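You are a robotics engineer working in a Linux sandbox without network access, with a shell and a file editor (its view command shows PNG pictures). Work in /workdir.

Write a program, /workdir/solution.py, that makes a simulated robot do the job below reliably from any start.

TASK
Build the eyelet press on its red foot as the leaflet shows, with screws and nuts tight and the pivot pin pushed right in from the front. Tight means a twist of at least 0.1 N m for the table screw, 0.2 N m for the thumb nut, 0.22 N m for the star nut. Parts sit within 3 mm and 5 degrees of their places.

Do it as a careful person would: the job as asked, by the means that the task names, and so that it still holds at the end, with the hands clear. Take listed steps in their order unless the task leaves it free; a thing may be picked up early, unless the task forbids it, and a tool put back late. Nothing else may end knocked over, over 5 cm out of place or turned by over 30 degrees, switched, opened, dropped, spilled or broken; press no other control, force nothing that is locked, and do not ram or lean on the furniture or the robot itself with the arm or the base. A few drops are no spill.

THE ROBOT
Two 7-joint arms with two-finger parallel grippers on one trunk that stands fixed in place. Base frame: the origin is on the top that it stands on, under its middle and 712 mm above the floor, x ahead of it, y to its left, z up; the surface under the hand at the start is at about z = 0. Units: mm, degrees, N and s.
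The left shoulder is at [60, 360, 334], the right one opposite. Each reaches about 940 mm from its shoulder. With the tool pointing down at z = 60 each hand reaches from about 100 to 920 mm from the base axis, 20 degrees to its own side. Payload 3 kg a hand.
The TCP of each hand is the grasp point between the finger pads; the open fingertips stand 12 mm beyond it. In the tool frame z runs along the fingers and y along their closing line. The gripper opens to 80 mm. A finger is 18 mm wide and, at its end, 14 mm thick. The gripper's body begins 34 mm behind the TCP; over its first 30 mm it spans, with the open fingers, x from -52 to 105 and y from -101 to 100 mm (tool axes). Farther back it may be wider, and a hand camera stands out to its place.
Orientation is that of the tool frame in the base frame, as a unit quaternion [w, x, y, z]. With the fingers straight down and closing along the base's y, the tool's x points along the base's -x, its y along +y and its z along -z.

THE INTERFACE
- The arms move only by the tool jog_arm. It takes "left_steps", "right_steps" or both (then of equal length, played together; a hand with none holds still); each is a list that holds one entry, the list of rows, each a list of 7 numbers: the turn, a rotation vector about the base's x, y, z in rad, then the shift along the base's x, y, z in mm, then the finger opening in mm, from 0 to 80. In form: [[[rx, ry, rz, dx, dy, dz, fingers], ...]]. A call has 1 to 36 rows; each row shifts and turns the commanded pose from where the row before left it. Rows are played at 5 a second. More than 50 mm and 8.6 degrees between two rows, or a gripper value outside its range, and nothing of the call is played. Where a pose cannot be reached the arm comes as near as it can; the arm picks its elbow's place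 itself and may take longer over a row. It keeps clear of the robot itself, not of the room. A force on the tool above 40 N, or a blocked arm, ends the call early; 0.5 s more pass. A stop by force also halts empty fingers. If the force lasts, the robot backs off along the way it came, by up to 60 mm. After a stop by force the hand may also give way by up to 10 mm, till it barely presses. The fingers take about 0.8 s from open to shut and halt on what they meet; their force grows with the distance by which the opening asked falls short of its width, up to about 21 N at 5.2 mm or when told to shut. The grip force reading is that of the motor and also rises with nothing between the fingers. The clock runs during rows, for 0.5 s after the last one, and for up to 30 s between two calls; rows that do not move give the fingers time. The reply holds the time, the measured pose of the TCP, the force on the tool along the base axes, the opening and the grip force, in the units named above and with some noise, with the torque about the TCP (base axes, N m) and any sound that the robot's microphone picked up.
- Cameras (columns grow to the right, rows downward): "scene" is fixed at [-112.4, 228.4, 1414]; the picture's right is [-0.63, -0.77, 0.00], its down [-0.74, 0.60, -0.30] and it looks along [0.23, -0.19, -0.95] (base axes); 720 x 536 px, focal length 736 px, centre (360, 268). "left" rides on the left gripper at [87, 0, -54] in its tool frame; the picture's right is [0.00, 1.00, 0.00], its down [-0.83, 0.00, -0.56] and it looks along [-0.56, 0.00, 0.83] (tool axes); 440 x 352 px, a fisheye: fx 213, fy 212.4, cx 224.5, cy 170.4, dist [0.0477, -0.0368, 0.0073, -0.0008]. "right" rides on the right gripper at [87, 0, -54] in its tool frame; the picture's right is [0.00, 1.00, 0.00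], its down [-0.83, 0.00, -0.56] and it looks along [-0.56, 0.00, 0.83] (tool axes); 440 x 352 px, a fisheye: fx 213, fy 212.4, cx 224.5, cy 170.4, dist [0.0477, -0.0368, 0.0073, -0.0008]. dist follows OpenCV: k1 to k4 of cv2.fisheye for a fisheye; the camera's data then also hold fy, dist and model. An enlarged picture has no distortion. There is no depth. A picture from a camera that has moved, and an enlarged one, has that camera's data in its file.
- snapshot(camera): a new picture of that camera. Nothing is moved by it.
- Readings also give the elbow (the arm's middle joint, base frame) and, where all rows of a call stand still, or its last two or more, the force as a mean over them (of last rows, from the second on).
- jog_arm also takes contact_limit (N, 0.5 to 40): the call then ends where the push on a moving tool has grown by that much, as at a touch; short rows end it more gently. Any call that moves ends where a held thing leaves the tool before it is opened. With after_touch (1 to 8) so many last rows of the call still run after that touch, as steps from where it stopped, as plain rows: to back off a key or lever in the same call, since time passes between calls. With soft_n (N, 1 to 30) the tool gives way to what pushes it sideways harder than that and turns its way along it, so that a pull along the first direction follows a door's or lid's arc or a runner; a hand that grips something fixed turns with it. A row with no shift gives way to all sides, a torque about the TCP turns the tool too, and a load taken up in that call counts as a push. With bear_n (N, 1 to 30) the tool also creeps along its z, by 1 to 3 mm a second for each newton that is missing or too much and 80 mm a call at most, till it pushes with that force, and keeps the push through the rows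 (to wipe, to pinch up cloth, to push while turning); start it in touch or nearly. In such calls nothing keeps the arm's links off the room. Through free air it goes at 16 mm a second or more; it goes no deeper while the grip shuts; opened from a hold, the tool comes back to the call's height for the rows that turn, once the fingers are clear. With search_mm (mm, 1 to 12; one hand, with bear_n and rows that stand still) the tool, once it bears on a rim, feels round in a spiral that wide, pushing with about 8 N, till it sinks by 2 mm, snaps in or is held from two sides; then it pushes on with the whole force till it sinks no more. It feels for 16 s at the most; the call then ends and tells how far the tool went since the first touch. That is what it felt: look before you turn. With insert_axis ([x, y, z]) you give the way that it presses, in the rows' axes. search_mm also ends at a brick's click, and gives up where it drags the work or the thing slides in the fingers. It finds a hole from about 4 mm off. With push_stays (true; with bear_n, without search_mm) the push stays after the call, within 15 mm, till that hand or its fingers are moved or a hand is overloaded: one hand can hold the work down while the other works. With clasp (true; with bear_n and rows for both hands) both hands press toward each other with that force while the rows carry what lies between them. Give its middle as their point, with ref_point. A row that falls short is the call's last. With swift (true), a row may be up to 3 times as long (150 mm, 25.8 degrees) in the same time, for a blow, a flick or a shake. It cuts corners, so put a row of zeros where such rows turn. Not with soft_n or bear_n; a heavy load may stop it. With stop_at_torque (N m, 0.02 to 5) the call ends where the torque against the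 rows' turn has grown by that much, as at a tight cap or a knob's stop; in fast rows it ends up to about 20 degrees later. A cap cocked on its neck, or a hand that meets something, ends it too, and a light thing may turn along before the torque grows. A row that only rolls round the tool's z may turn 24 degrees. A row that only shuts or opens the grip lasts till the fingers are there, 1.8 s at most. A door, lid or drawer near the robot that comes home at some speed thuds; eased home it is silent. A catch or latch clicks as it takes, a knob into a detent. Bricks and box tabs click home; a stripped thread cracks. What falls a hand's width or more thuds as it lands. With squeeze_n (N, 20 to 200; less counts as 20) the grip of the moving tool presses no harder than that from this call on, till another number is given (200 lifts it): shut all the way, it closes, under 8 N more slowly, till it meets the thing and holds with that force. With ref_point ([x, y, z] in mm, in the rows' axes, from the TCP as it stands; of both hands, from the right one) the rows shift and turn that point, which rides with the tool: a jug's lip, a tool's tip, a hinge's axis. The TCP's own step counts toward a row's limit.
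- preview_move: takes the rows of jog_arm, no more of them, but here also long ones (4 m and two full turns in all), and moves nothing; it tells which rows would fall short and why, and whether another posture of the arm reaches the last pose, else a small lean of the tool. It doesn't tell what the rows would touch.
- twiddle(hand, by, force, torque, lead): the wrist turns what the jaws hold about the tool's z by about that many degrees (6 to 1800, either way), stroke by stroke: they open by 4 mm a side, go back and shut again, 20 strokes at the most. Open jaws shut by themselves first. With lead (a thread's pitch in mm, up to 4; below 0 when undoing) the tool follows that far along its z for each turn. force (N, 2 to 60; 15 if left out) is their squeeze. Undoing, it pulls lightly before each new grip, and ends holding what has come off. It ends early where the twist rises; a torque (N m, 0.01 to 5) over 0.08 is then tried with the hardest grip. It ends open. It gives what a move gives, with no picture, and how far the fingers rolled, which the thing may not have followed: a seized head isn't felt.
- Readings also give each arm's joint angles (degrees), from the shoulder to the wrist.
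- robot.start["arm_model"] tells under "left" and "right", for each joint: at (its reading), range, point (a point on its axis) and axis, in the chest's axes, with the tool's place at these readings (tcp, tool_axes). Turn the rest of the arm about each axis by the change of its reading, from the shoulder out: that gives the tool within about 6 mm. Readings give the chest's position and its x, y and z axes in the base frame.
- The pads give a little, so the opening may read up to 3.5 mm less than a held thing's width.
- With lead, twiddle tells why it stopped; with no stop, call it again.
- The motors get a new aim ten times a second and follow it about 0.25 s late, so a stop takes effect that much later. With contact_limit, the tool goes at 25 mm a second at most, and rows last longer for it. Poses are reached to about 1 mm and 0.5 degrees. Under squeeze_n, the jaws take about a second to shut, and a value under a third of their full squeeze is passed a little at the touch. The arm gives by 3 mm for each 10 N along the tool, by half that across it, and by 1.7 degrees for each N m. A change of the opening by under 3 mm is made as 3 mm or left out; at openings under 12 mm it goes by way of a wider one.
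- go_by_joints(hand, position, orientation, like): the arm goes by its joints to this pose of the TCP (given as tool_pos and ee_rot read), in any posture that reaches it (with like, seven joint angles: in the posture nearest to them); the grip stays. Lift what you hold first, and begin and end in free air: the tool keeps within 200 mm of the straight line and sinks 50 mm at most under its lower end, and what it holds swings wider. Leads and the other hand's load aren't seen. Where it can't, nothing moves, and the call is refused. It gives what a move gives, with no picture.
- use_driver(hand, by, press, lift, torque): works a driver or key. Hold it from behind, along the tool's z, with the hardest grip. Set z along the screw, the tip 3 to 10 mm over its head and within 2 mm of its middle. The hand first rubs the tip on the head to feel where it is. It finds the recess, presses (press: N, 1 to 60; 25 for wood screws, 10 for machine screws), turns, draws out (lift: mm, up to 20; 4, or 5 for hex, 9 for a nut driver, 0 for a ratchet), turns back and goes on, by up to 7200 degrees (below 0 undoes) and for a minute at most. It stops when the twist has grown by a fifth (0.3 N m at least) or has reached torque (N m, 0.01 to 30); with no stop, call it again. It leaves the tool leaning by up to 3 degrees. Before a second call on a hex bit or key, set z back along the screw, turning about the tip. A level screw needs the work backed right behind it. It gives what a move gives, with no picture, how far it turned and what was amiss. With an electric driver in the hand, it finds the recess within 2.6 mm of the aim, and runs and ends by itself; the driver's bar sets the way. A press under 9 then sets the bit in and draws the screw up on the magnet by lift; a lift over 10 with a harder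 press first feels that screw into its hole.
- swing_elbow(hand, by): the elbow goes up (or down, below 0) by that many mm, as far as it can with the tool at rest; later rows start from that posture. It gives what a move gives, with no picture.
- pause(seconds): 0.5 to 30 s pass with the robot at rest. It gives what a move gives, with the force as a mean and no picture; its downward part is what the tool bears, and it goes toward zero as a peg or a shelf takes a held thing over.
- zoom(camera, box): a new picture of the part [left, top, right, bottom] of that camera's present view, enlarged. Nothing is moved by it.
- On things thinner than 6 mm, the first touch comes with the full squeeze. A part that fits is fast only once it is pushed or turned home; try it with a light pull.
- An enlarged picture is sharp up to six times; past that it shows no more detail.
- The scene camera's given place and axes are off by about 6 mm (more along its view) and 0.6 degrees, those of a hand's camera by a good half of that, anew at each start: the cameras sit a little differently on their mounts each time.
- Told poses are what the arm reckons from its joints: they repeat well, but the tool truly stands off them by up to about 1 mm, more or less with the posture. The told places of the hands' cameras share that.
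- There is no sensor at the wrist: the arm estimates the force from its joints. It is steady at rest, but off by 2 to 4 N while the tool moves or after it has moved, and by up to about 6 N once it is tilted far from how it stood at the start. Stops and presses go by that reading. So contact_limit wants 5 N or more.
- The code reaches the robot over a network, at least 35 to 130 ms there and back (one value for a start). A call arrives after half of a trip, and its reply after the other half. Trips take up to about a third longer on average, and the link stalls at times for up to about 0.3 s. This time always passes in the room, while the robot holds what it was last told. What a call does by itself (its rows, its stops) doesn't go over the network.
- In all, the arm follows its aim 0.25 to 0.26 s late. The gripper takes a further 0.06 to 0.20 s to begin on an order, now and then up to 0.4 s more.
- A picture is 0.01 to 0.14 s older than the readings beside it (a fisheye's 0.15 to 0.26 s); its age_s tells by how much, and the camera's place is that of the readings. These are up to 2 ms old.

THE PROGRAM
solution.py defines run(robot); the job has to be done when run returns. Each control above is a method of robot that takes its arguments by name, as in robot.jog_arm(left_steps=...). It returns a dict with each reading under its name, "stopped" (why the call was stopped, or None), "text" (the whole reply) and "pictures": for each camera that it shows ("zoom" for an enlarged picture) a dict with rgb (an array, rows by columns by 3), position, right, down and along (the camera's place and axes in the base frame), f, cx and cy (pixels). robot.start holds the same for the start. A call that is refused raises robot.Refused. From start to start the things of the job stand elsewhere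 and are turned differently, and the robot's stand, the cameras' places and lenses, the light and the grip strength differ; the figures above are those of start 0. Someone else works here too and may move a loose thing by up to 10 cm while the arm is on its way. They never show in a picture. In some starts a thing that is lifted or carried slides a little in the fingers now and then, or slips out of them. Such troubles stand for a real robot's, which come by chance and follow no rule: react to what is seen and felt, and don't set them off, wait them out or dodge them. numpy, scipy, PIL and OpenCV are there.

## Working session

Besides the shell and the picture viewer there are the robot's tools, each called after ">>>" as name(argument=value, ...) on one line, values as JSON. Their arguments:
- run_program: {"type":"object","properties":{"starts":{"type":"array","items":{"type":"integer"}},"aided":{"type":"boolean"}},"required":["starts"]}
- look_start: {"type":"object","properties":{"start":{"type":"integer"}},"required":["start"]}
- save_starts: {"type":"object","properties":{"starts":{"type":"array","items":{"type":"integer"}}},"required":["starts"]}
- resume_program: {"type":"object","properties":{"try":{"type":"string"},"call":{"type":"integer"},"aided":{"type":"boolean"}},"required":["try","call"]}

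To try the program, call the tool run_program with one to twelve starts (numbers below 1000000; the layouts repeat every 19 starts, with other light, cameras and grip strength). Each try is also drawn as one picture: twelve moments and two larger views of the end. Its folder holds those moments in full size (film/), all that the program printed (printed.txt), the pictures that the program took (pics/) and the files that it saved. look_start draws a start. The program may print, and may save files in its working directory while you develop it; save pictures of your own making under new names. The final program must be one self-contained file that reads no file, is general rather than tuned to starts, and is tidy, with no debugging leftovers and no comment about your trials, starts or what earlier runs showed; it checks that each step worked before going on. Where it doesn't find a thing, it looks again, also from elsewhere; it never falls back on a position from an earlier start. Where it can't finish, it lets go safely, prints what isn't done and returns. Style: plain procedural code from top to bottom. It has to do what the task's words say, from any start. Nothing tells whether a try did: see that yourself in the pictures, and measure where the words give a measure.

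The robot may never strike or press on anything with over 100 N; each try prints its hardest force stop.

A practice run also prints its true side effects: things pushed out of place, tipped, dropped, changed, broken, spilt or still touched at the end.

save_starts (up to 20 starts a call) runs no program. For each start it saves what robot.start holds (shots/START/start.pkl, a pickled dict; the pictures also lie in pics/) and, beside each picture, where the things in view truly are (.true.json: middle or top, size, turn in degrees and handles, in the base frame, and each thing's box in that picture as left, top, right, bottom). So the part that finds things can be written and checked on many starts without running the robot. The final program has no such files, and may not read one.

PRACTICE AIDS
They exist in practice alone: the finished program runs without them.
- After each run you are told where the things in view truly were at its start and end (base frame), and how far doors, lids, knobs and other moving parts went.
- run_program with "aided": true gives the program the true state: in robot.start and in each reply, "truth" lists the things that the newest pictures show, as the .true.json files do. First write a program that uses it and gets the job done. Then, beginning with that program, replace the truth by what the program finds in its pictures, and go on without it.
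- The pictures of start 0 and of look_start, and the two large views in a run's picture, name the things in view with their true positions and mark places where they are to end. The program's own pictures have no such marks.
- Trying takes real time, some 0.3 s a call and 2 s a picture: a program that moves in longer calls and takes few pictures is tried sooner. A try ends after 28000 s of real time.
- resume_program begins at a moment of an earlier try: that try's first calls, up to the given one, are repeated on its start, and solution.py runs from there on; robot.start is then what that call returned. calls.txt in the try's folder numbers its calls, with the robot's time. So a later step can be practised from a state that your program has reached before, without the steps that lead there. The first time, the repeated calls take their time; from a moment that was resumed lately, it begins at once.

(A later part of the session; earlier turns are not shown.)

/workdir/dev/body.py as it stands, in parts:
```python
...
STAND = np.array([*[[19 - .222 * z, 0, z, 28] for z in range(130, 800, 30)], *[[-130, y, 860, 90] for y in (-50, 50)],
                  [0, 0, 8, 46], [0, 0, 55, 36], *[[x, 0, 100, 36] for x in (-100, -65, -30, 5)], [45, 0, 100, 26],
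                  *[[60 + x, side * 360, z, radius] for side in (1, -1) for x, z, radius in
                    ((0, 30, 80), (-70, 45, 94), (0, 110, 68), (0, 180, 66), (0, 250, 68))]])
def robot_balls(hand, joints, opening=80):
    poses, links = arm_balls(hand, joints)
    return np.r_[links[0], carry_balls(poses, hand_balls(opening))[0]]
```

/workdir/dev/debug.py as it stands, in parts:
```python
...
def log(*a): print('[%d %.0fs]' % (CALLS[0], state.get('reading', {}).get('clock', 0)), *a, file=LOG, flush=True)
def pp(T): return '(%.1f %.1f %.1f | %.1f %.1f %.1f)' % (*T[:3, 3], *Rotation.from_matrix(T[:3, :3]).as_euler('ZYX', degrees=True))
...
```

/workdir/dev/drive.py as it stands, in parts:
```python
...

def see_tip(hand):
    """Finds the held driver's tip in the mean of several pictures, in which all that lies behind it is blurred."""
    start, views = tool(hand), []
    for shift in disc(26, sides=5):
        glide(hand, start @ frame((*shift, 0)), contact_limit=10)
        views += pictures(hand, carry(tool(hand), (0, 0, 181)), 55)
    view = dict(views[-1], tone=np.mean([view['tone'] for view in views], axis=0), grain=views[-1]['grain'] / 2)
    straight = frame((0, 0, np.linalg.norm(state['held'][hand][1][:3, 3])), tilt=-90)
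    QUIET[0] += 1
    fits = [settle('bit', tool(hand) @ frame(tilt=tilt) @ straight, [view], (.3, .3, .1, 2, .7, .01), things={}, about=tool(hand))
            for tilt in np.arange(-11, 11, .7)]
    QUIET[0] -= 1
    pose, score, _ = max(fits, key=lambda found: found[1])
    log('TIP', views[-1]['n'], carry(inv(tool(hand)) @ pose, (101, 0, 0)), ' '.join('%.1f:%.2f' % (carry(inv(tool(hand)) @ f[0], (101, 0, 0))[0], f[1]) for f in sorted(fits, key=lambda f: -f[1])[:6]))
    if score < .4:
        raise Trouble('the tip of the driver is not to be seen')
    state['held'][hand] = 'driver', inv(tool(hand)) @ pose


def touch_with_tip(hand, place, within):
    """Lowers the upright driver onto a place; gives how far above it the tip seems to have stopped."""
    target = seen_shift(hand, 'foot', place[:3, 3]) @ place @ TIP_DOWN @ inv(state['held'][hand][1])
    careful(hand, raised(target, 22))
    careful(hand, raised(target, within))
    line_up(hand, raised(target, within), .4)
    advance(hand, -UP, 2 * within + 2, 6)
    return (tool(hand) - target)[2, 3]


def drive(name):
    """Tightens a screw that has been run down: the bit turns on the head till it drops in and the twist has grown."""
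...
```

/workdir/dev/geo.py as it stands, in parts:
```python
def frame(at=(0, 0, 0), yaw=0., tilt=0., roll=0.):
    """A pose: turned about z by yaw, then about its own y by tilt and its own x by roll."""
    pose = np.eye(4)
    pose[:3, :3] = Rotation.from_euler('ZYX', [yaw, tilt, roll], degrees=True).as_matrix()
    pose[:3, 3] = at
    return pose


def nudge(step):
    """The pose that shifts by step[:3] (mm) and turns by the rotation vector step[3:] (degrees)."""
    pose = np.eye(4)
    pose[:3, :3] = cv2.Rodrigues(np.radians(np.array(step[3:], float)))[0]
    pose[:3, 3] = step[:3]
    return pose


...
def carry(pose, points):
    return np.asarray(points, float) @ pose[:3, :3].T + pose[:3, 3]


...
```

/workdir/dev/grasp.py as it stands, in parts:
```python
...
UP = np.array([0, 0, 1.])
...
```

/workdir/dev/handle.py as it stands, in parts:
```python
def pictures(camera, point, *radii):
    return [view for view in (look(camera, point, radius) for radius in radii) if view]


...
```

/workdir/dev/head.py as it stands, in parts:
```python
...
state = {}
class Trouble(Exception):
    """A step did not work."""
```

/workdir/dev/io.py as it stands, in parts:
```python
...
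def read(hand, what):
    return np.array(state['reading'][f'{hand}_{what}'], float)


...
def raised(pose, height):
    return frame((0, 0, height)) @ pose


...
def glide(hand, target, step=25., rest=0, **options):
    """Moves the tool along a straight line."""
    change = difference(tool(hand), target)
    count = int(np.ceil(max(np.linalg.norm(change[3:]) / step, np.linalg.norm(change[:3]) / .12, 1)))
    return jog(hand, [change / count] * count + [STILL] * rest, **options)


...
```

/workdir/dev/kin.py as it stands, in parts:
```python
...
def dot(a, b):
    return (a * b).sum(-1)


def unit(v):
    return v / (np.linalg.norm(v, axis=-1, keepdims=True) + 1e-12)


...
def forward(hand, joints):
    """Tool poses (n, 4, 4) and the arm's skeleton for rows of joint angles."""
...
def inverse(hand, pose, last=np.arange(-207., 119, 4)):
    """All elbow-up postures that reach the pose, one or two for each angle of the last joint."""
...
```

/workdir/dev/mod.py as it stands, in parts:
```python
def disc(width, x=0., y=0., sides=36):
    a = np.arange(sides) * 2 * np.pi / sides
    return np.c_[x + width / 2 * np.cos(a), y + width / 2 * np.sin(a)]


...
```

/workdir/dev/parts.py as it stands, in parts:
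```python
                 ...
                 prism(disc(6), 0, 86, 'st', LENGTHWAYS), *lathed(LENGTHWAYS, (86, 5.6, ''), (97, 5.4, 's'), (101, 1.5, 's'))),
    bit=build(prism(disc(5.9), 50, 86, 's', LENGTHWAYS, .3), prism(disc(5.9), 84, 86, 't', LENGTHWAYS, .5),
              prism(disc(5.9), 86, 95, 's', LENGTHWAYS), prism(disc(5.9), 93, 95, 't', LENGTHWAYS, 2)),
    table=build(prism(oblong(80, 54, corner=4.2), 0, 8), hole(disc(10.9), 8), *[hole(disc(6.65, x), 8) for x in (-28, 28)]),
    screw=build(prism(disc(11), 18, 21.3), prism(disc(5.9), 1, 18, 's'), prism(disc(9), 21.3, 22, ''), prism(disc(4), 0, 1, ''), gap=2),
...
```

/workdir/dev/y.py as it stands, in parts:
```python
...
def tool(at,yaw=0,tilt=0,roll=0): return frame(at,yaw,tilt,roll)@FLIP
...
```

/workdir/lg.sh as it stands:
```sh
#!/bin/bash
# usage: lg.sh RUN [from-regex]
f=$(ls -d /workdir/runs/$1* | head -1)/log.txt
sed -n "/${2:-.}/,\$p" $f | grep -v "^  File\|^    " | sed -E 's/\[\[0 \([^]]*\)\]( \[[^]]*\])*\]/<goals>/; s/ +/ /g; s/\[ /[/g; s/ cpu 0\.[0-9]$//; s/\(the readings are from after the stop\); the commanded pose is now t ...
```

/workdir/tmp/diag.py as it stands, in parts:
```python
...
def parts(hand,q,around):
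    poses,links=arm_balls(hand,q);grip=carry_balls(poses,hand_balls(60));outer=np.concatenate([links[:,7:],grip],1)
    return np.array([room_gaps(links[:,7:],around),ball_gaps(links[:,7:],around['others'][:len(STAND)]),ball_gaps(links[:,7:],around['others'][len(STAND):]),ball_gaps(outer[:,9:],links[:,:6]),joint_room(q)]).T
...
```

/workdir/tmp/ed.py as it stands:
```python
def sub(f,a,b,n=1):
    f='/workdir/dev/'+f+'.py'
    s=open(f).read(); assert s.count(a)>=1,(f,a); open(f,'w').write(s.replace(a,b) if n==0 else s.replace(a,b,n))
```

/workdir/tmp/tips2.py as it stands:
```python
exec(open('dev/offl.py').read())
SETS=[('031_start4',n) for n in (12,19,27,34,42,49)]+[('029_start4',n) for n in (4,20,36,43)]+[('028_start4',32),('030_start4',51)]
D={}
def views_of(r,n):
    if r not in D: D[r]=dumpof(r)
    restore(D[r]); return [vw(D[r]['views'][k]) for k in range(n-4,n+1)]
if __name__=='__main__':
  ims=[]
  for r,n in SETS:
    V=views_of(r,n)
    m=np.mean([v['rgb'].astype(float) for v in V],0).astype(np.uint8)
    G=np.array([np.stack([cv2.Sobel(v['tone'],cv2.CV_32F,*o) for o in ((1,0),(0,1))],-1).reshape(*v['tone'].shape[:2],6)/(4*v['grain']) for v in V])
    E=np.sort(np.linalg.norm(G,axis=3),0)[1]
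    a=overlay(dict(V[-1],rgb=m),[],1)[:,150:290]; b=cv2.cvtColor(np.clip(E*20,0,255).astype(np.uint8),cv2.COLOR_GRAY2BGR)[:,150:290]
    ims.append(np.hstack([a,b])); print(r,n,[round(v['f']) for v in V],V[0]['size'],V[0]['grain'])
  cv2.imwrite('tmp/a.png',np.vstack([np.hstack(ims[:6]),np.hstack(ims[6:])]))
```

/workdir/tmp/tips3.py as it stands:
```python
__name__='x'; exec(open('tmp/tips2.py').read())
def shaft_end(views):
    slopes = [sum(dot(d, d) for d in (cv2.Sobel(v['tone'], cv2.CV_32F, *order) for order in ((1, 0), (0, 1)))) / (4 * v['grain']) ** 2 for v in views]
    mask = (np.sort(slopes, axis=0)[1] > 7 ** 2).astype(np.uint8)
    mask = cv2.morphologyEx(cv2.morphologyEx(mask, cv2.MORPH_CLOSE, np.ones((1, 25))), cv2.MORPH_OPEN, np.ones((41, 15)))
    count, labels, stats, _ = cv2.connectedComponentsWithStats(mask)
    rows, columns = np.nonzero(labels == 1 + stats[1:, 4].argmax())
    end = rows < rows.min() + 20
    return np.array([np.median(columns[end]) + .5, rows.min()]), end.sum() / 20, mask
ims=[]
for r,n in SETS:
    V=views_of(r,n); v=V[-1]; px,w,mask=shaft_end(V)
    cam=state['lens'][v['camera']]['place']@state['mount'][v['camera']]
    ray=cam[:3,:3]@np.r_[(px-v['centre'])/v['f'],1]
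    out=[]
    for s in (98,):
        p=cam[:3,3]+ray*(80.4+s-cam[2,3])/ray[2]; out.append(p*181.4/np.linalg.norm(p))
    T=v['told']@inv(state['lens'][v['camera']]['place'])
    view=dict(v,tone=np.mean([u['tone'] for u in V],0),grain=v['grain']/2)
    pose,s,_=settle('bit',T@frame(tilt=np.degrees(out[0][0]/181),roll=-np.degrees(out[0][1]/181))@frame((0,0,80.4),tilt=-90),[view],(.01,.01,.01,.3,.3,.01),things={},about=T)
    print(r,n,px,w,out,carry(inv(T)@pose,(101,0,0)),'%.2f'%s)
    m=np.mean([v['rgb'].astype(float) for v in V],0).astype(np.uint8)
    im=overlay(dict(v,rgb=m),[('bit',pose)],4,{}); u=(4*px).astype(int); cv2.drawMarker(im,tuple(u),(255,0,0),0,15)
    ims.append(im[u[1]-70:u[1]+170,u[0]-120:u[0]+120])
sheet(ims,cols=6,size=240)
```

View /workdir/tmp/a.png

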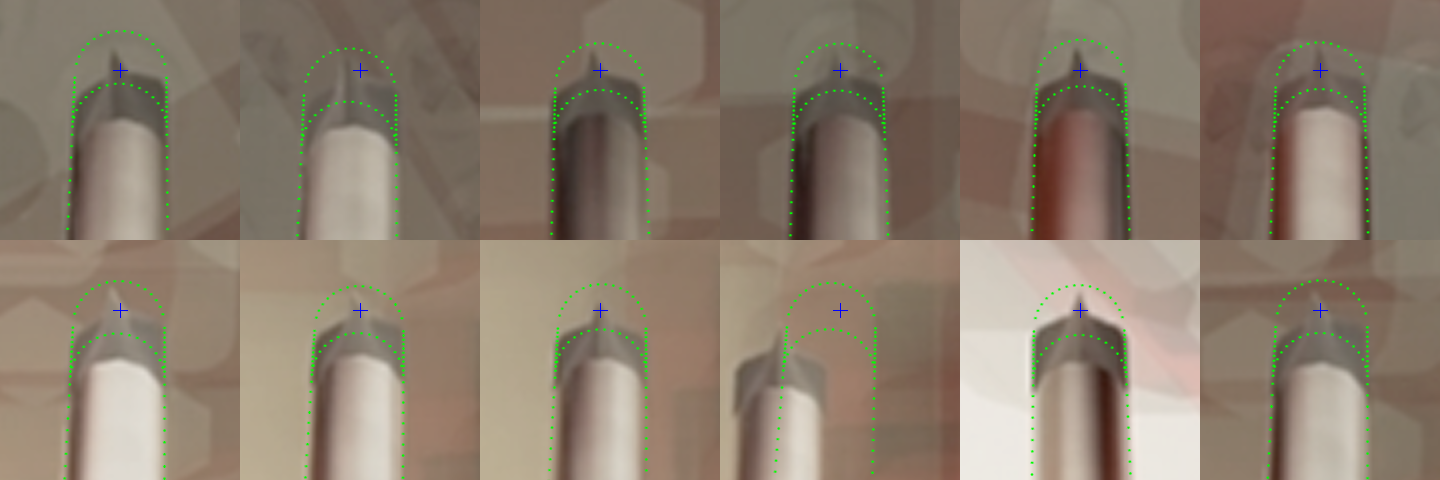

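```bash
cd /workdir && python - <<'E'
exec(open('tmp/ed.py').read())
s=open('dev/drive.py').read()
a=s.index('def see_tip'); b=s.index('def touch_with_tip')
s=s[:a]+'''def shaft_end(views):
    """The pixel at which the driver ends, from the edges that stay put in pictures with different backgrounds."""
    slopes = [sum(dot(slope, slope) for slope in (cv2.Sobel(view['tone'], cv2.CV_32F, *order) for order in ((1, 0), (0, 1))))
              / (4 * view['grain']) ** 2 for view in views]
    lasting = np.sqrt(np.sort(slopes, axis=0)[1])
    for least in (7, 10, 14, 5):
        mask = cv2.morphologyEx(np.uint8(lasting > least), cv2.MORPH_CLOSE, np.ones((1, 25)))
        count, labels, stats, _ = cv2.connectedComponentsWithStats(cv2.morphologyEx(mask, cv2.MORPH_OPEN, np.ones((41, 15))))
        if count > 1:
            rows, columns = np.nonzero(labels == 1 + stats[1:, cv2.CC_STAT_AREA].argmax())
            end = columns[rows < rows.min() + 20]
            if 4.5 < len(end) / 20 * 245 / views[0]['f'] < 8.3:
                return np.array([np.median(end) + .5, rows.min() + 2])
    raise Trouble('the tip of the driver is not to be seen')


def see_tip(hand):
    """Sees how the driver, held from behind, leans in the fingers."""
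    start, views, length = tool(hand), [], np.linalg.norm(carry(state['held'][hand][1], (101, 0, 0)))
    for shift in disc(30, sides=5):
        glide(hand, start @ frame((*shift, 0)), contact_limit=10)
        views += pictures(hand, carry(tool(hand), (0, 0, 181)), 55)
    eye = state['lens'][hand]['place'] @ state['mount'][hand]
    ray = unit(eye[:3, :3] @ np.r_[(shaft_end(views) - views[0]['centre']) / views[0]['f'], 1])
    ahead = -ray @ eye[:3, 3]
    tip = eye[:3, 3] + ray * (ahead + np.sqrt(length ** 2 + ahead ** 2 - eye[:3, 3] @ eye[:3, 3]))
    log('TIP', views[-1]['n'], tip)
    state['held'][hand] = 'driver', nudge([0, 0, 0, *np.degrees(np.cross(UP, tip / length))]) @ frame((0, 0, length - 101), tilt=-90)


'''+s[b:]
open('dev/drive.py','w').write(s)
s=open('dev/parts.py').read()
a=s.index('    bit=build'); b=s.index('    table=build')
open('dev/parts.py','w').write(s[:a]+s[b:])
E
cat > tmp/t.py <<'E'
__name__='x'; exec(open('tmp/tips2.py').read())
for r,n in SETS: print(shaft_end(views_of(r,n)),end=' ')
print()
other=np.array([28.8,-30,.8,115,.4,95.1,-.4])
for q,dz in (([79.08,33.51,-1.69,93.71,1.17,52.8,-103],0),([79.08,33.51,-1.69,93.71,1.17,52.8,-103],-72),([74.84,33.77,3.31,93.31,-2.31,52.98,-71],0),([74.84,33.77,3.31,93.31,-2.31,52.98,-71],-72)):
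    T=raised(forward('left',np.array(q))[0][0],dz); O=inverse('left',T); j=O[np.linalg.norm(O-q,axis=1).argmin()]
    B=robot_balls('left',j,32); S=np.r_[STAND,robot_balls('right',other)]
    G=np.linalg.norm(B[:,None,:3]-S[:,:3],axis=2)-B[:,3:]-S[:,3]; G[:7]=999
    print(pp(T),j)
    for k in np.argsort(G.ravel())[:3]:
        a,b=np.unravel_index(k,G.shape); print('   ',a,B[a],b,S[b],'%.0f'%G[a,b])
E
python tmp/t.py; W=260 ./lg.sh 031 | grep "plan_move anvil\|out of reach"; grep -h "would meet\|refused" runs/02[0-7]*/log.txt | cut -c1-260 | head -30
```

```text
[220.5 221. ] [223.5 214. ] [205.5 272. ] [206.5 269. ] [209.5 273. ] [210.5 272. ] [225.5 220. ] [227.5 267. ] [223.5 283. ] [224.5 283. ] [199.5 243. ] [223.5 220. ] 
(206.9 -311.0 178.5 | 0.0 -0.0 -180.0) [  79.08   33.51   -1.69   93.71    1.17   52.8  -103.  ]
    36 [ 170.92 -311.04  240.46   28.  ] 41 [  60. -360.  250.   68.] 26
    19 [ 206.92 -311.02  330.46   54.  ] 43 [  60. -360.  334.   66.] 35
    19 [ 206.92 -311.02  330.46   54.  ] 42 [  92.76 -419.59  334.     66.  ] 38
(206.9 -311.0 106.5 | 0.0 -0.0 -180.0) [  78.77   40.08   -1.3    94.25    1.17   45.69 -103.  ]
    36 [ 170.92 -311.04  168.46   28.  ] 40 [  60. -360.  180.   66.] 28
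    19 [ 206.92 -311.02  258.46   54.  ] 41 [  60. -360.  250.   68.] 33
    17 [ 206.92 -311.02  348.46   54.  ] 43 [  60. -360.  334.   66.] 36
(207.4 -312.3 178.6 | 30.0 -0.0 180.0) [ 74.84  33.77   3.31  93.31  -2.31  52.98 -71.  ]
    36 [ 176.26 -330.31  240.56   28.  ] 41 [  60. -360.  250.   68.] 24
    19 [ 207.42 -312.29  330.56   54.  ] 43 [  60. -360.  334.   66.] 35
    19 [ 207.42 -312.29  330.56   54.  ] 42 [  92.76 -419.59  334.     66.  ] 37
(207.4 -312.3 106.6 | 30.0 -0.0 180.0) [ 75.43  40.31   2.55  93.85  -2.31  45.88 -71.  ]
    36 [ 176.26 -330.31  168.56   28.  ] 40 [  60. -360.  180.   66.] 27
    19 [ 207.42 -312.29  258.56   54.  ] 41 [  60. -360.  250.   68.] 33
    17 [ 207.41 -312.29  348.56   54.  ] 43 [  60. -360.  334.   66.] 36
[743 1125s] plan_move anvil <dict> <24> [(0.0 0 0.0 | 0 0.0 0)] 26.50 None -> <left tilt 0 cost 3 4 wait 30 at (206.9 -311.0 33.5 | -180.0 0 0) top [207. -311. 178.]> cpu 1.5
[755 1151s] > jog_arm left hand out of reach, approached as far as the arm can: row 15 (row 15: the arm would meet the robot's body; short by 4.0 mm and 0 degrees)
[830 1185s] plan_move anvil <dict> <24> [(0.0 0 0.0 | 0 0.0 0)] 26.50 None -> <left tilt 0 cost 3 4 wait 30 at (207.3 -312.3 33.5 | -150.0 0 0) top [207. -312. 178.]> cpu 1.3
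[842 1235s] > jog_arm left hand out of reach, approached as far as the arm can: row 15 (row 15: the arm would meet the robot's body; short by 4.0 mm and 0 degrees)
[916 1268s] plan_move anvil <dict> <24> [(0.0 0 0.0 | 0 0.0 0)] 26.50 None -> <left tilt 0 cost 4 5 wait 0 at (207.3 -311.6 33.5 | 150.1 0 0) top [207. -312. 338.]> cpu 1.3
[924 1318s] > jog_arm left hand out of reach, approached as far as the arm can: row 9 (row 9: the arm would meet the robot's body; short by 5.0 mm and 0 degrees)
[297 448s]   > jog_arm right hand out of reach, approached as far as the arm can: row 13 (row 13: the arm would meet the robot's body; short by 1.0 mm and 7.0 degrees)
[442 860s]    refused left [ 67.9  26.8   1.2 109.3  12.2  37.8 -25.8] [ 79.59  27.28  -1.17 106.58   0.74  46.15 -27.  ] other [ 28.7 -29.9   0.9 114.9   0.6  95.1  -0.2] (187.5 -267.4 163.5 | 75.0 0.0 -180.0)
[443 860s]    refused left [ 73.75  27.04   0.02 107.94   6.47  41.97 -26.4 ] [ 79.59  27.28  -1.17 106.58   0.74  46.15 -27.  ] other [ 28.7 -29.9   0.9 114.9   0.6  95.2  -0.2] (187.5 -267.4 163.5 | 75.0 0.0 -180.0)
[444 862s]    refused left [ 76.67  27.16  -0.58 107.26   3.61  44.06 -26.7 ] [ 79.59  27.28  -1.17 106.58   0.74  46.15 -27.  ] other [ 28.6 -29.9   0.9 114.9   0.6  95.2  -0.2] (187.5 -267.4 163.5 | 75.0 0.0 -180.0)
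```

```bash
cd /workdir && wc -l dev/*.py && cat mk.sh res.sh lg.sh && cat dev/head.py dev/geo.py dev/kin.py dev/body.py
```

```text
     2 dev/blob.py
    44 dev/body.py
    10 dev/data.py
    74 dev/debug.py
   138 dev/drive.py
    28 dev/e1.py
    33 dev/e2.py
    38 dev/e3.py
    29 dev/e4.py
    16 dev/e5.py
    13 dev/e6.py
    14 dev/e7.py
    16 dev/e8.py
    96 dev/e9.py
   137 dev/find.py
   112 dev/fit.py
    26 dev/geo.py
   135 dev/grasp.py
   187 dev/handle.py
    17 dev/head.py
    63 dev/io.py
   167 dev/job.py
    80 dev/kin.py
    89 dev/mod.py
    58 dev/off.py
    25 dev/offl.py
    15 dev/offsee.py
    62 dev/parts.py
   170 dev/plan.py
   120 dev/see.py
    10 dev/showshots.py
     1 dev/step.py
   133 dev/survey.py
     8 dev/t1.py
    18 dev/t2.py
    11 dev/watch.py
    75 dev/xlib.py
    44 dev/y.py
  2314 total
#!/bin/bash
# usage: mk.sh extra...   (modules appended after the final ones)
cd /workdir/dev
out=/workdir/solution.py; : > $out
first=1
for m in head geo kin mod parts fit see body io plan find survey grasp handle drive job "$@"; do
  [ -f $m.py ] || continue
  [ $first = 1 ] || printf '\n\n' >> $out
  first=0; cat $m.py >> $out
done
python -c "exec(open('$out').read(),{'open':lambda *a:None})" && wc -l $out
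#!/bin/bash
# usage: res.sh RUN MARK module   -> builds solution.py that resumes from that mark
cd /workdir
python - "$1" "$2" <<'P'
import pickle,sys,glob,zlib,base64
r=glob.glob(f'runs/{sys.argv[1]}*')[0];d=pickle.load(open(r+'/dump.pkl','rb'))
m=[x for x in d['marks'] if x[0]==sys.argv[2]][-1]
open('dev/blob.py','w').write('FIRST_CALL = %d\nBLOB = %r\n'%(m[1],base64.b64encode(zlib.compress(pickle.dumps(m[2])))))
print('try',r[5:],'call',m[1])
P
./mk.sh debug blob $3
#!/bin/bash
# usage: lg.sh RUN [from-regex]
f=$(ls -d /workdir/runs/$1* | head -1)/log.txt
sed -n "/${2:-.}/,\$p" $f | grep -v "^  File\|^    " | sed -E 's/\[\[0 \([^]]*\)\]( \[[^]]*\])*\]/<goals>/; s/ +/ /g; s/\[ /[/g; s/ cpu 0\.[0-9]$//; s/\(the readings are from after the stop\); the commanded pose is now the measured one//; s/-0\.0([ )])/0\1/g; s/ 0\.0([ )])/ 0\1/g' | cut -c1-${W:-230}
"""Builds the eyelet press on its foot, step by step as the leaflet shows. Units: mm, degrees, N."""
from itertools import combinations, product

import cv2
import numpy as np
from scipy.optimize import least_squares
from scipy.sparse.csgraph import dijkstra
from scipy.spatial import cKDTree
from scipy.spatial.transform import Rotation

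HANDS = ('left', 'right')
OTHER = {'left': 'right', 'right': 'left'}
state = {}


class Trouble(Exception):
    """A step did not work."""
def frame(at=(0, 0, 0), yaw=0., tilt=0., roll=0.):
    """A pose: turned about z by yaw, then about its own y by tilt and its own x by roll."""
    pose = np.eye(4)
    pose[:3, :3] = Rotation.from_euler('ZYX', [yaw, tilt, roll], degrees=True).as_matrix()
    pose[:3, 3] = at
    return pose


def nudge(step):
    """The pose that shifts by step[:3] (mm) and turns by the rotation vector step[3:] (degrees)."""
    pose = np.eye(4)
    pose[:3, :3] = cv2.Rodrigues(np.radians(np.array(step[3:], float)))[0]
    pose[:3, 3] = step[:3]
    return pose


def inv(pose):
    return np.linalg.inv(pose)


def carry(pose, points):
    return np.asarray(points, float) @ pose[:3, :3].T + pose[:3, 3]


def yaw_of(pose):
    return np.degrees(np.arctan2(pose[1, 0], pose[0, 0]))
SHOULDER = {'left': np.array([60., 360., 334.]), 'right': np.array([60., -360., 334.])}
MIRROR = {'left': np.array([-1., 1, -1, 1, -1, 1, -1]), 'right': np.ones(7)}
JOINT_RANGE = np.array([[-164., 164], [-99, 99], [-164, 164], [6, 174], [-164, 164], [-33, 179], [-209, 119]])
UPPER, FORE, CRANK, WRIST, HAND = 316., 384., 82.5, 88., 207.


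def dot(a, b):
    return (a * b).sum(-1)


def unit(v):
    return v / (np.linalg.norm(v, axis=-1, keepdims=True) + 1e-12)


def spin(v, axis, angle):
    """Turns vectors that stand square to the axis about it (rad)."""
    return v * np.cos(angle)[..., None] + np.cross(axis, v) * np.sin(angle)[..., None]


def angle_about(axis, a, b):
    return np.arctan2(dot(axis, np.cross(a, b)), dot(a, b))


def forward(hand, joints):
    """Tool poses (n, 4, 4) and the arm's skeleton for rows of joint angles."""
    q = np.radians(np.atleast_2d(joints) * MIRROR[hand]).T
    up = np.tile([0., 0, 1], (q.shape[1], 1))
    axis2 = spin(np.tile([0., 1, 0], (q.shape[1], 1)), up, q[0])
    upper = spin(up, axis2, q[1])
    axis4 = spin(axis2, upper, q[2])
    fore = spin(upper, axis4, q[3])
    axis6 = spin(axis4, fore, q[4])
    z = spin(fore, axis6, q[5])
    back = np.cross(axis6, z)
    x = spin(back, z, q[6])
    top = SHOULDER[hand] + UPPER * upper
    elbow = top + CRANK * np.cross(axis4, upper)
    root = elbow - CRANK * np.cross(axis4, fore)
    wrist = root + FORE * fore
    knuckle = wrist - WRIST * back
    poses = np.tile(np.eye(4), (len(z), 1, 1))
    poses[:, :3] = np.stack([x, np.cross(z, x), z, knuckle + HAND * z], -1)
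    return poses, dict(top=top, elbow=elbow, root=root, wrist=wrist, knuckle=knuckle,
                       axis2=axis2, axis4=axis4, axis6=axis6, upper=upper, fore=fore)


def inverse(hand, pose, last=np.arange(-207., 119, 4)):
    """All elbow-up postures that reach the pose, one or two for each angle of the last joint."""
    z = np.tile(pose[:3, 2], (len(last), 1))
    back = spin(np.tile(pose[:3, 0], (len(last), 1)), z, -np.radians(last) * MIRROR[hand][6])
    axis6 = np.cross(z, back)
    reach = pose[:3, 3] - HAND * z + WRIST * back - SHOULDER[hand]
    d = np.linalg.norm(reach, axis=1)
    n = reach / d[:, None]
    a, b = np.hypot(UPPER, CRANK), np.hypot(FORE, CRANK)
    found = []
    with np.errstate(invalid='ignore', divide='ignore'):
        alpha = np.arccos((a * a + d * d - b * b) / (2 * a * d)) + np.arctan2(CRANK, UPPER)
        beta = np.arccos((b * b + d * d - a * a) / (2 * b * d)) + np.arctan2(CRANK, FORE)
        across = axis6 - n * dot(n, axis6)[:, None]
        swivel = np.arccos(dot(n, axis6) / np.tan(beta) / np.linalg.norm(across, axis=1))
        for side in (1, -1):
            out = spin(unit(across), n, side * swivel)
            upper = n * np.cos(alpha)[:, None] + out * np.sin(alpha)[:, None]
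            fore = n * np.cos(beta)[:, None] - out * np.sin(beta)[:, None]
            axis4 = np.cross(out, n)
            for flip in (1, -1):
                q1 = np.arctan2(flip * upper[:, 1], flip * upper[:, 0])
                axis2 = np.stack([-np.sin(q1), np.cos(q1), 0 * q1], -1)
                q6 = (angle_about(axis6, fore, z) + 1.) % (2 * np.pi) - 1.
                q = np.stack([q1, flip * np.arccos(upper[:, 2]), angle_about(upper, axis2, axis4), alpha + beta,
                              angle_about(fore, axis4, axis6), q6, q1], -1)
                q = np.degrees(q) * MIRROR[hand]
                q[:, 6] = last
                found.append(q[(joint_room(q) > 0) & (out[:, 2] > 0)])
    return np.concatenate(found)


def joint_room(q):
    return np.minimum(q - JOINT_RANGE[:, 0], JOINT_RANGE[:, 1] - q).min(-1)
def hand_boxes(opening):
    """The left half of a hand as boxes (low and high corners) in the tool frame: three of a finger, then the rest."""
    y = opening / 2
    return np.array([[[-10, y, -8], [10, y + 14, 12]], [[-10.5, y, -18], [10.5, y + 21, -8]],
                     [[-10.5, y, -34], [10.5, y + 27, -18]], [[-21, -102, -100], [21, 102, -33.3]],
                     [[-52, -17, -80], [-20, 17, -44]], [[20, -7, -100], [64, 7, -76]], [[64, -7, -95], [78, 7, -69]],
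                     [[75, -15, -85], [107, 15, -47]], [[-44, -44, -160], [44, 44, -100]]])


def hand_balls(opening):
    y = opening / 2
    return np.array([*[[0, side * (y + 8), 2, 15] for side in (1, -1)], *[[0, side * (y + 13), -20, 20] for side in (1, -1)],
                     *[[0, place, height, 29] for place in (-82, -50, -17, 17, 50, 82) for height in (-53, -82)],
                     [-36, 0, -62, 28], [50, 0, -86, 20], [91, 0, -66, 28], [0, 0, -125, 52]])


def carry_balls(poses, balls):
    placed = np.tile(np.asarray(balls, float), (len(poses), 1, 1))
    placed[..., :3] = placed[..., :3] @ poses[:, :3, :3].transpose(0, 2, 1) + poses[:, None, :3, 3]
    return placed


def arm_balls(hand, joints):
    """Tool poses, and balls (x, y, z, radius) that cover the links from the shoulder to the wrist."""
    poses, s = forward(hand, joints)
    shoulder, z = SHOULDER[hand] + 0 * s['top'], poses[:, :3, 2]
    balls = [(shoulder + way * s['axis2'], 66) for way in (-68, 0, 68)]
    balls += [(shoulder + way * s['upper'], 64) for way in (70, 140, 210, 270)]
    balls += [(s['elbow'] + way * s['axis4'], 64) for way in (-52, 0, 52)]
    balls += [(s['root'] + way * s['fore'] + aside * s['axis6'], radius) for way, aside, radius in
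              ((60, 0, 64), (125, 5, 62), (190, 35, 56), (255, 66, 46), (320, 76, 46), (384, 76, 56), (384, 0, 58))]
    balls += [(s['knuckle'] + way * z, 54) for way in (-35, 10, 55)]
    return poses, np.stack([np.c_[centre, np.full(len(z), radius)] for centre, radius in balls], 1)


STAND = np.array([*[[19 - .222 * z, 0, z, 28] for z in range(130, 800, 30)], *[[-130, y, 860, 90] for y in (-50, 50)],
                  [0, 0, 8, 46], [0, 0, 55, 36], *[[x, 0, 100, 36] for x in (-100, -65, -30, 5)], [45, 0, 100, 26],
                  *[[60 + x, side * 360, z, radius] for side in (1, -1) for x, z, radius in
                    ((0, 30, 80), (-70, 45, 94), (0, 110, 68), (0, 180, 66), (0, 250, 68))]])


def robot_balls(hand, joints, opening=80):
    poses, links = arm_balls(hand, joints)
    return np.r_[links[0], carry_balls(poses, hand_balls(opening))[0]]
```

```bash
cd /workdir && cat dev/io.py dev/plan.py
```

```text
FLIP = np.diag([-1., 1, -1, 1])
STILL = [0.] * 6


def ask(control, **arguments):
    reply = getattr(state['robot'], control)(**arguments)
    state['reading'].update(reply)
    return reply


def read(hand, what):
    return np.array(state['reading'][f'{hand}_{what}'], float)


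def tool(hand):
    pose = np.eye(4)
    pose[:3, :3] = Rotation.from_quat(np.roll(read(hand, 'ee_rot'), -1)).as_matrix()
    pose[:3, 3] = read(hand, 'tool_pos')
    return pose


def raised(pose, height):
    return frame((0, 0, height)) @ pose


def difference(pose, target):
    """The turn (rad) and shift from one pose to another, as in a row."""
    return np.r_[Rotation.from_matrix(target[:3, :3] @ pose[:3, :3].T).as_rotvec(), target[:3, 3] - pose[:3, 3]]


def jog(hand, rows, **options):
    """Plays rows; those without an opening keep the last one. Gives the reason of a stop, if any."""
    full = []
    for row in rows:
        state['opening'][hand] = row[6] if len(row) > 6 else state['opening'][hand]
        full.append([float(value) for value in (*row[:6], state['opening'][hand])])
    for first in range(0, len(full), 36):
        stopped = ask('jog_arm', **{hand + '_steps': [full[first:first + 36]]}, **options)['stopped']
        if stopped:
            return stopped
    return None


def glide(hand, target, step=25., rest=0, **options):
    """Moves the tool along a straight line."""
    change = difference(tool(hand), target)
    count = int(np.ceil(max(np.linalg.norm(change[3:]) / step, np.linalg.norm(change[:3]) / .12, 1)))
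    return jog(hand, [change / count] * count + [STILL] * rest, **options)


def line_up(hand, target, within=.25):
    """Corrects the tool's pose in free air till it is at the target."""
    for _ in range(6):
        miss = difference(tool(hand), target)
        if np.linalg.norm(miss[3:] * [1, 1, .5]) < within and np.linalg.norm(miss[:3]) < .004:
            return
        if glide(hand, target, 4, rest=2, contact_limit=8):
            raise Trouble('the hand met something while lining up')


def set_fingers(hand, opening):
    if opening != state['opening'][hand]:
        jog(hand, [[*STILL, opening]] * 3)
BACK_WALL, SIDE_WALL_FROM_FAN, LEAST_SIDE_ROOM = 695., 440., 590.


def model_of(name):
    return MODELS[name.rstrip('12')]


def points_of(things):
    return np.concatenate([np.zeros((0, 3))] + [carry(pose, model_of(name)['skin']) for name, pose in things.items()])


def thinned(points, gap):
    return points[np.unique(np.round(points / gap) @ [1, 1e3, 1e6], return_index=True)[1]]


def surroundings(things, others, floor=0.):
    """What an arm keeps clear of: things, walls, a level below it, the stand and the given balls of the other arm."""
    side = state['things']['fan'][1, 3] + SIDE_WALL_FROM_FAN if 'fan' in state['things'] else LEAST_SIDE_ROOM
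    points = points_of(things)
    return dict(points=points, tree=cKDTree(np.r_[thinned(points, 6), [[0, 0, -1e3]]], leafsize=32), side=side,
                floor=floor, others=np.r_[STAND, others])


def other_arm(hand):
    poses, links = arm_balls(OTHER[hand], read(OTHER[hand], 'joint angles'))
    return np.r_[links[0], carry_balls(poses, carried_balls(OTHER[hand]))[0]]


def ball_gaps(these, those):
    """Least gap between each row's balls and the others."""
    squares = (dot(these[..., :3], these[..., :3])[..., None] + dot(those[..., :3], those[..., :3])[..., None, :]
               - 2 * these[..., :3] @ np.swapaxes(those[..., :3], -1, -2))
    return (np.sqrt(np.maximum(squares, 0)) - these[..., 3:] - those[..., None, :, 3]).min((-1, -2))


def room_gaps(balls, around):
    x, y, z, radius = np.moveaxis(balls, -1, 0)
    nearest = around['tree'].query(balls[..., :3], distance_upper_bound=105)[0]
    return (np.min([nearest, BACK_WALL - x, around['side'] - y, z - around['floor']], axis=0) - radius).min(-1)


def clearance(hand, joints, around, carried=None):
    """The free space round the arm in each posture; the hand and its load count if their balls are given."""
    poses, links = arm_balls(hand, joints)
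    grip = carry_balls(poses, hand_balls(60) if carried is None else carried)
    outer = np.concatenate([links[:, 7:], grip], 1)
    counted = links[:, 7:] if carried is None else outer
    return np.min([room_gaps(counted, around), ball_gaps(counted, around['others']),
                   ball_gaps(outer[:, 9:], links[:, :6]), np.full(len(poses), 40)], axis=0)


def load_balls(name, hold):
    points = thinned(carry(hold, model_of(name)['skin']), 12)
    return np.c_[points, np.full(len(points), 8)]


def carried_balls(hand):
    balls = hand_balls(float(read(hand, 'width')))
    return np.r_[balls, load_balls(*state['held'][hand])] if hand in state['held'] else balls


def hand_gap(pose, opening, balls):
    """The free space between the hand and the balls or the top; what lies under the fingertips doesn't count."""
    boxes = hand_boxes(opening)
    heights = pose[2, 3] + (boxes * [pose[2, 0], -abs(pose[2, 1]), pose[2, 2]]).min(1).sum(1)
    local = (balls[:, :3] - pose[:3, 3]) @ pose[:3, :3]
    near = (np.abs(local - [25, 0, -70]) - balls[:, 3:] < [100, 120, 105]).all(1)
    near &= balls[:, 2] + balls[:, 3] > min(heights[0] - .5, heights[1:].min() - 6)
    local, radii = local[near], balls[near, 3]
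    local[:, 1] = np.abs(local[:, 1])
    gap = min(15., heights[3:].min()) if heights.min() > .5 else 0.
    for low, high in boxes if len(local) else ():
        outside = np.maximum(np.maximum(low - local, local - high), 0)
        gap = min(gap, (np.sqrt(dot(outside, outside)) - radii).min())
    return gap


def awkwardness(hand, joints):
    level = np.abs(forward(hand, joints)[1]['axis4'][:, 2])
    return 12 * level ** 2 + (joints[:, 2] / 60) ** 2 + (np.maximum(0, 22 - joint_room(joints)) / 6) ** 2


def posture_for(hand, poses, around, carried=None, near=None):
    """The cost and the joint angles (at the first pose) of the best posture that follows the poses freely."""
    chain = inverse(hand, poses[0])
    if not len(chain):
        return np.inf, None
    cost = awkwardness(hand, chain) + (0 if near is None else np.abs(chain - near).max(1) / 60)
    keep = np.argsort(cost)[:24:2]
    first = chain = chain[keep]
    cost, gap = cost[keep], clearance(hand, first, around, carried)
    worst = np.zeros(len(first))
    for pose in poses[1:]:
        options = inverse(hand, pose)
        if not len(options):
            return np.inf, None
        jumps = np.linalg.norm(chain[:, None] - options, axis=2)
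        chain = options[jumps.argmin(1)]
        worst = np.maximum(worst, awkwardness(hand, chain) + np.maximum(0, jumps.min(1) - 50) / 5)
        gap = np.minimum(gap, clearance(hand, chain, around))
    cost = np.where(gap > 10, cost + worst + ((40 - gap) / 12) ** 2, np.inf)
    return cost.min(), first[cost.argmin()]


def route(hand, goal, around):
    """Postures from the present one to the goal with free straight ways between them."""
    start, carried, chance = read(hand, 'joint angles'), carried_balls(hand), state['chance']
    ends = clearance(hand, np.array([start, goal]), around, carried)
    nodes = np.array([start, goal])
    for spread in (0, 10, 20, 35, 50):
        extra = start + chance.uniform(-.1, 1.1, (8 * spread, 1)).clip(0, 1) * (goal - start)
        extra = extra + spread * (chance.normal(size=extra.shape) * [1, .6, .6, .8, .6, .8, 1] - [0, .5, 0, .3, 0, 0, 0])
        extra = extra[joint_room(extra) > 6]
        if len(extra):
            nodes = np.r_[nodes[:2], extra[clearance(hand, extra, around, carried) > 32]]
        lengths = np.linalg.norm((nodes[:, None] - nodes) * [1, 1, 1, 1, .5, .5, .3], axis=2) + 15
        free = set()
        for _ in range(120):
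            before = dijkstra(lengths, indices=1, return_predecessors=True)[1]
            if before[0] < 0:
                break
            order = [0]
            while order[-1] != 1:
                order.append(before[order[-1]])
            for a, b in zip(order, order[1:]):
                if (a, b) not in free:
                    way = between(nodes[a], nodes[b], 4)
                    need = np.min([np.full(len(way), 22), *[gap - 3 + .3 * np.linalg.norm(way - end, axis=1)
                                                           for gap, end in zip(ends, (start, goal))]], axis=0)
                    if (clearance(hand, way, around, carried) < need).any():
                        lengths[a, b] = lengths[b, a] = 0
                        break
                    free.add((a, b))
            else:
                return nodes[order[1:]]
    raise Trouble(f'no free way for the {hand} arm')


def go_by_joints(hand, start, end, halvings=2):
    """One straight stretch between postures. If it is refused, its halves are tried, and at last rows along it."""
    poses = forward(hand, between(start, end, 2))[0]
    try:
        stopped = ask('go_by_joints', hand=hand, position=poses[-1][:3, 3].tolist(), like=end.tolist(),
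                      orientation=np.roll(Rotation.from_matrix(poses[-1][:3, :3]).as_quat(), 1).tolist())['stopped']
    except state['robot'].Refused:
        log('   refused', hand, start, end, 'other', read(OTHER[hand], 'joint angles'), pp(poses[-1]))
        if halvings:
            go_by_joints(hand, start, (start + end) / 2, halvings - 1)
            return go_by_joints(hand, (start + end) / 2, end, halvings - 1)
        stopped = any(glide(hand, pose, 5, contact_limit=15) for pose in poses[::-4][::-1])
    if stopped or not alike(tool(hand), poses[-1], 15, 6):
        raise Trouble(f'the {hand} arm was stopped on its way')


def travel(hand, goal, floor=100.):
    """Takes the arm through free air to a posture."""
    state['plans'].pop(hand, None)
    for stop in route(hand, goal, surroundings(state['things'], other_arm(hand), floor)):
        start = read(hand, 'joint angles')
        if np.abs(stop - start).max() > 1:
            postures = np.linspace(start, stop, 1 + int(np.ceil((np.abs(stop - start) / [45, 45, 50, 50, 70, 70, 150]).max())))
            for a, b in zip(postures, postures[1:]):
                go_by_joints(hand, a, b)


def rests(hand):
    """Postures in which an arm waits, high and folded."""
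    around = surroundings(state['things'], np.zeros((0, 4)))
    options = np.array([[-turn, -30, 0, 115, 0, 95, 0] for turn in (45, 80, 0, -30)], float)
    return options[clearance(hand, options, around, hand_balls(80)) > 30]
```

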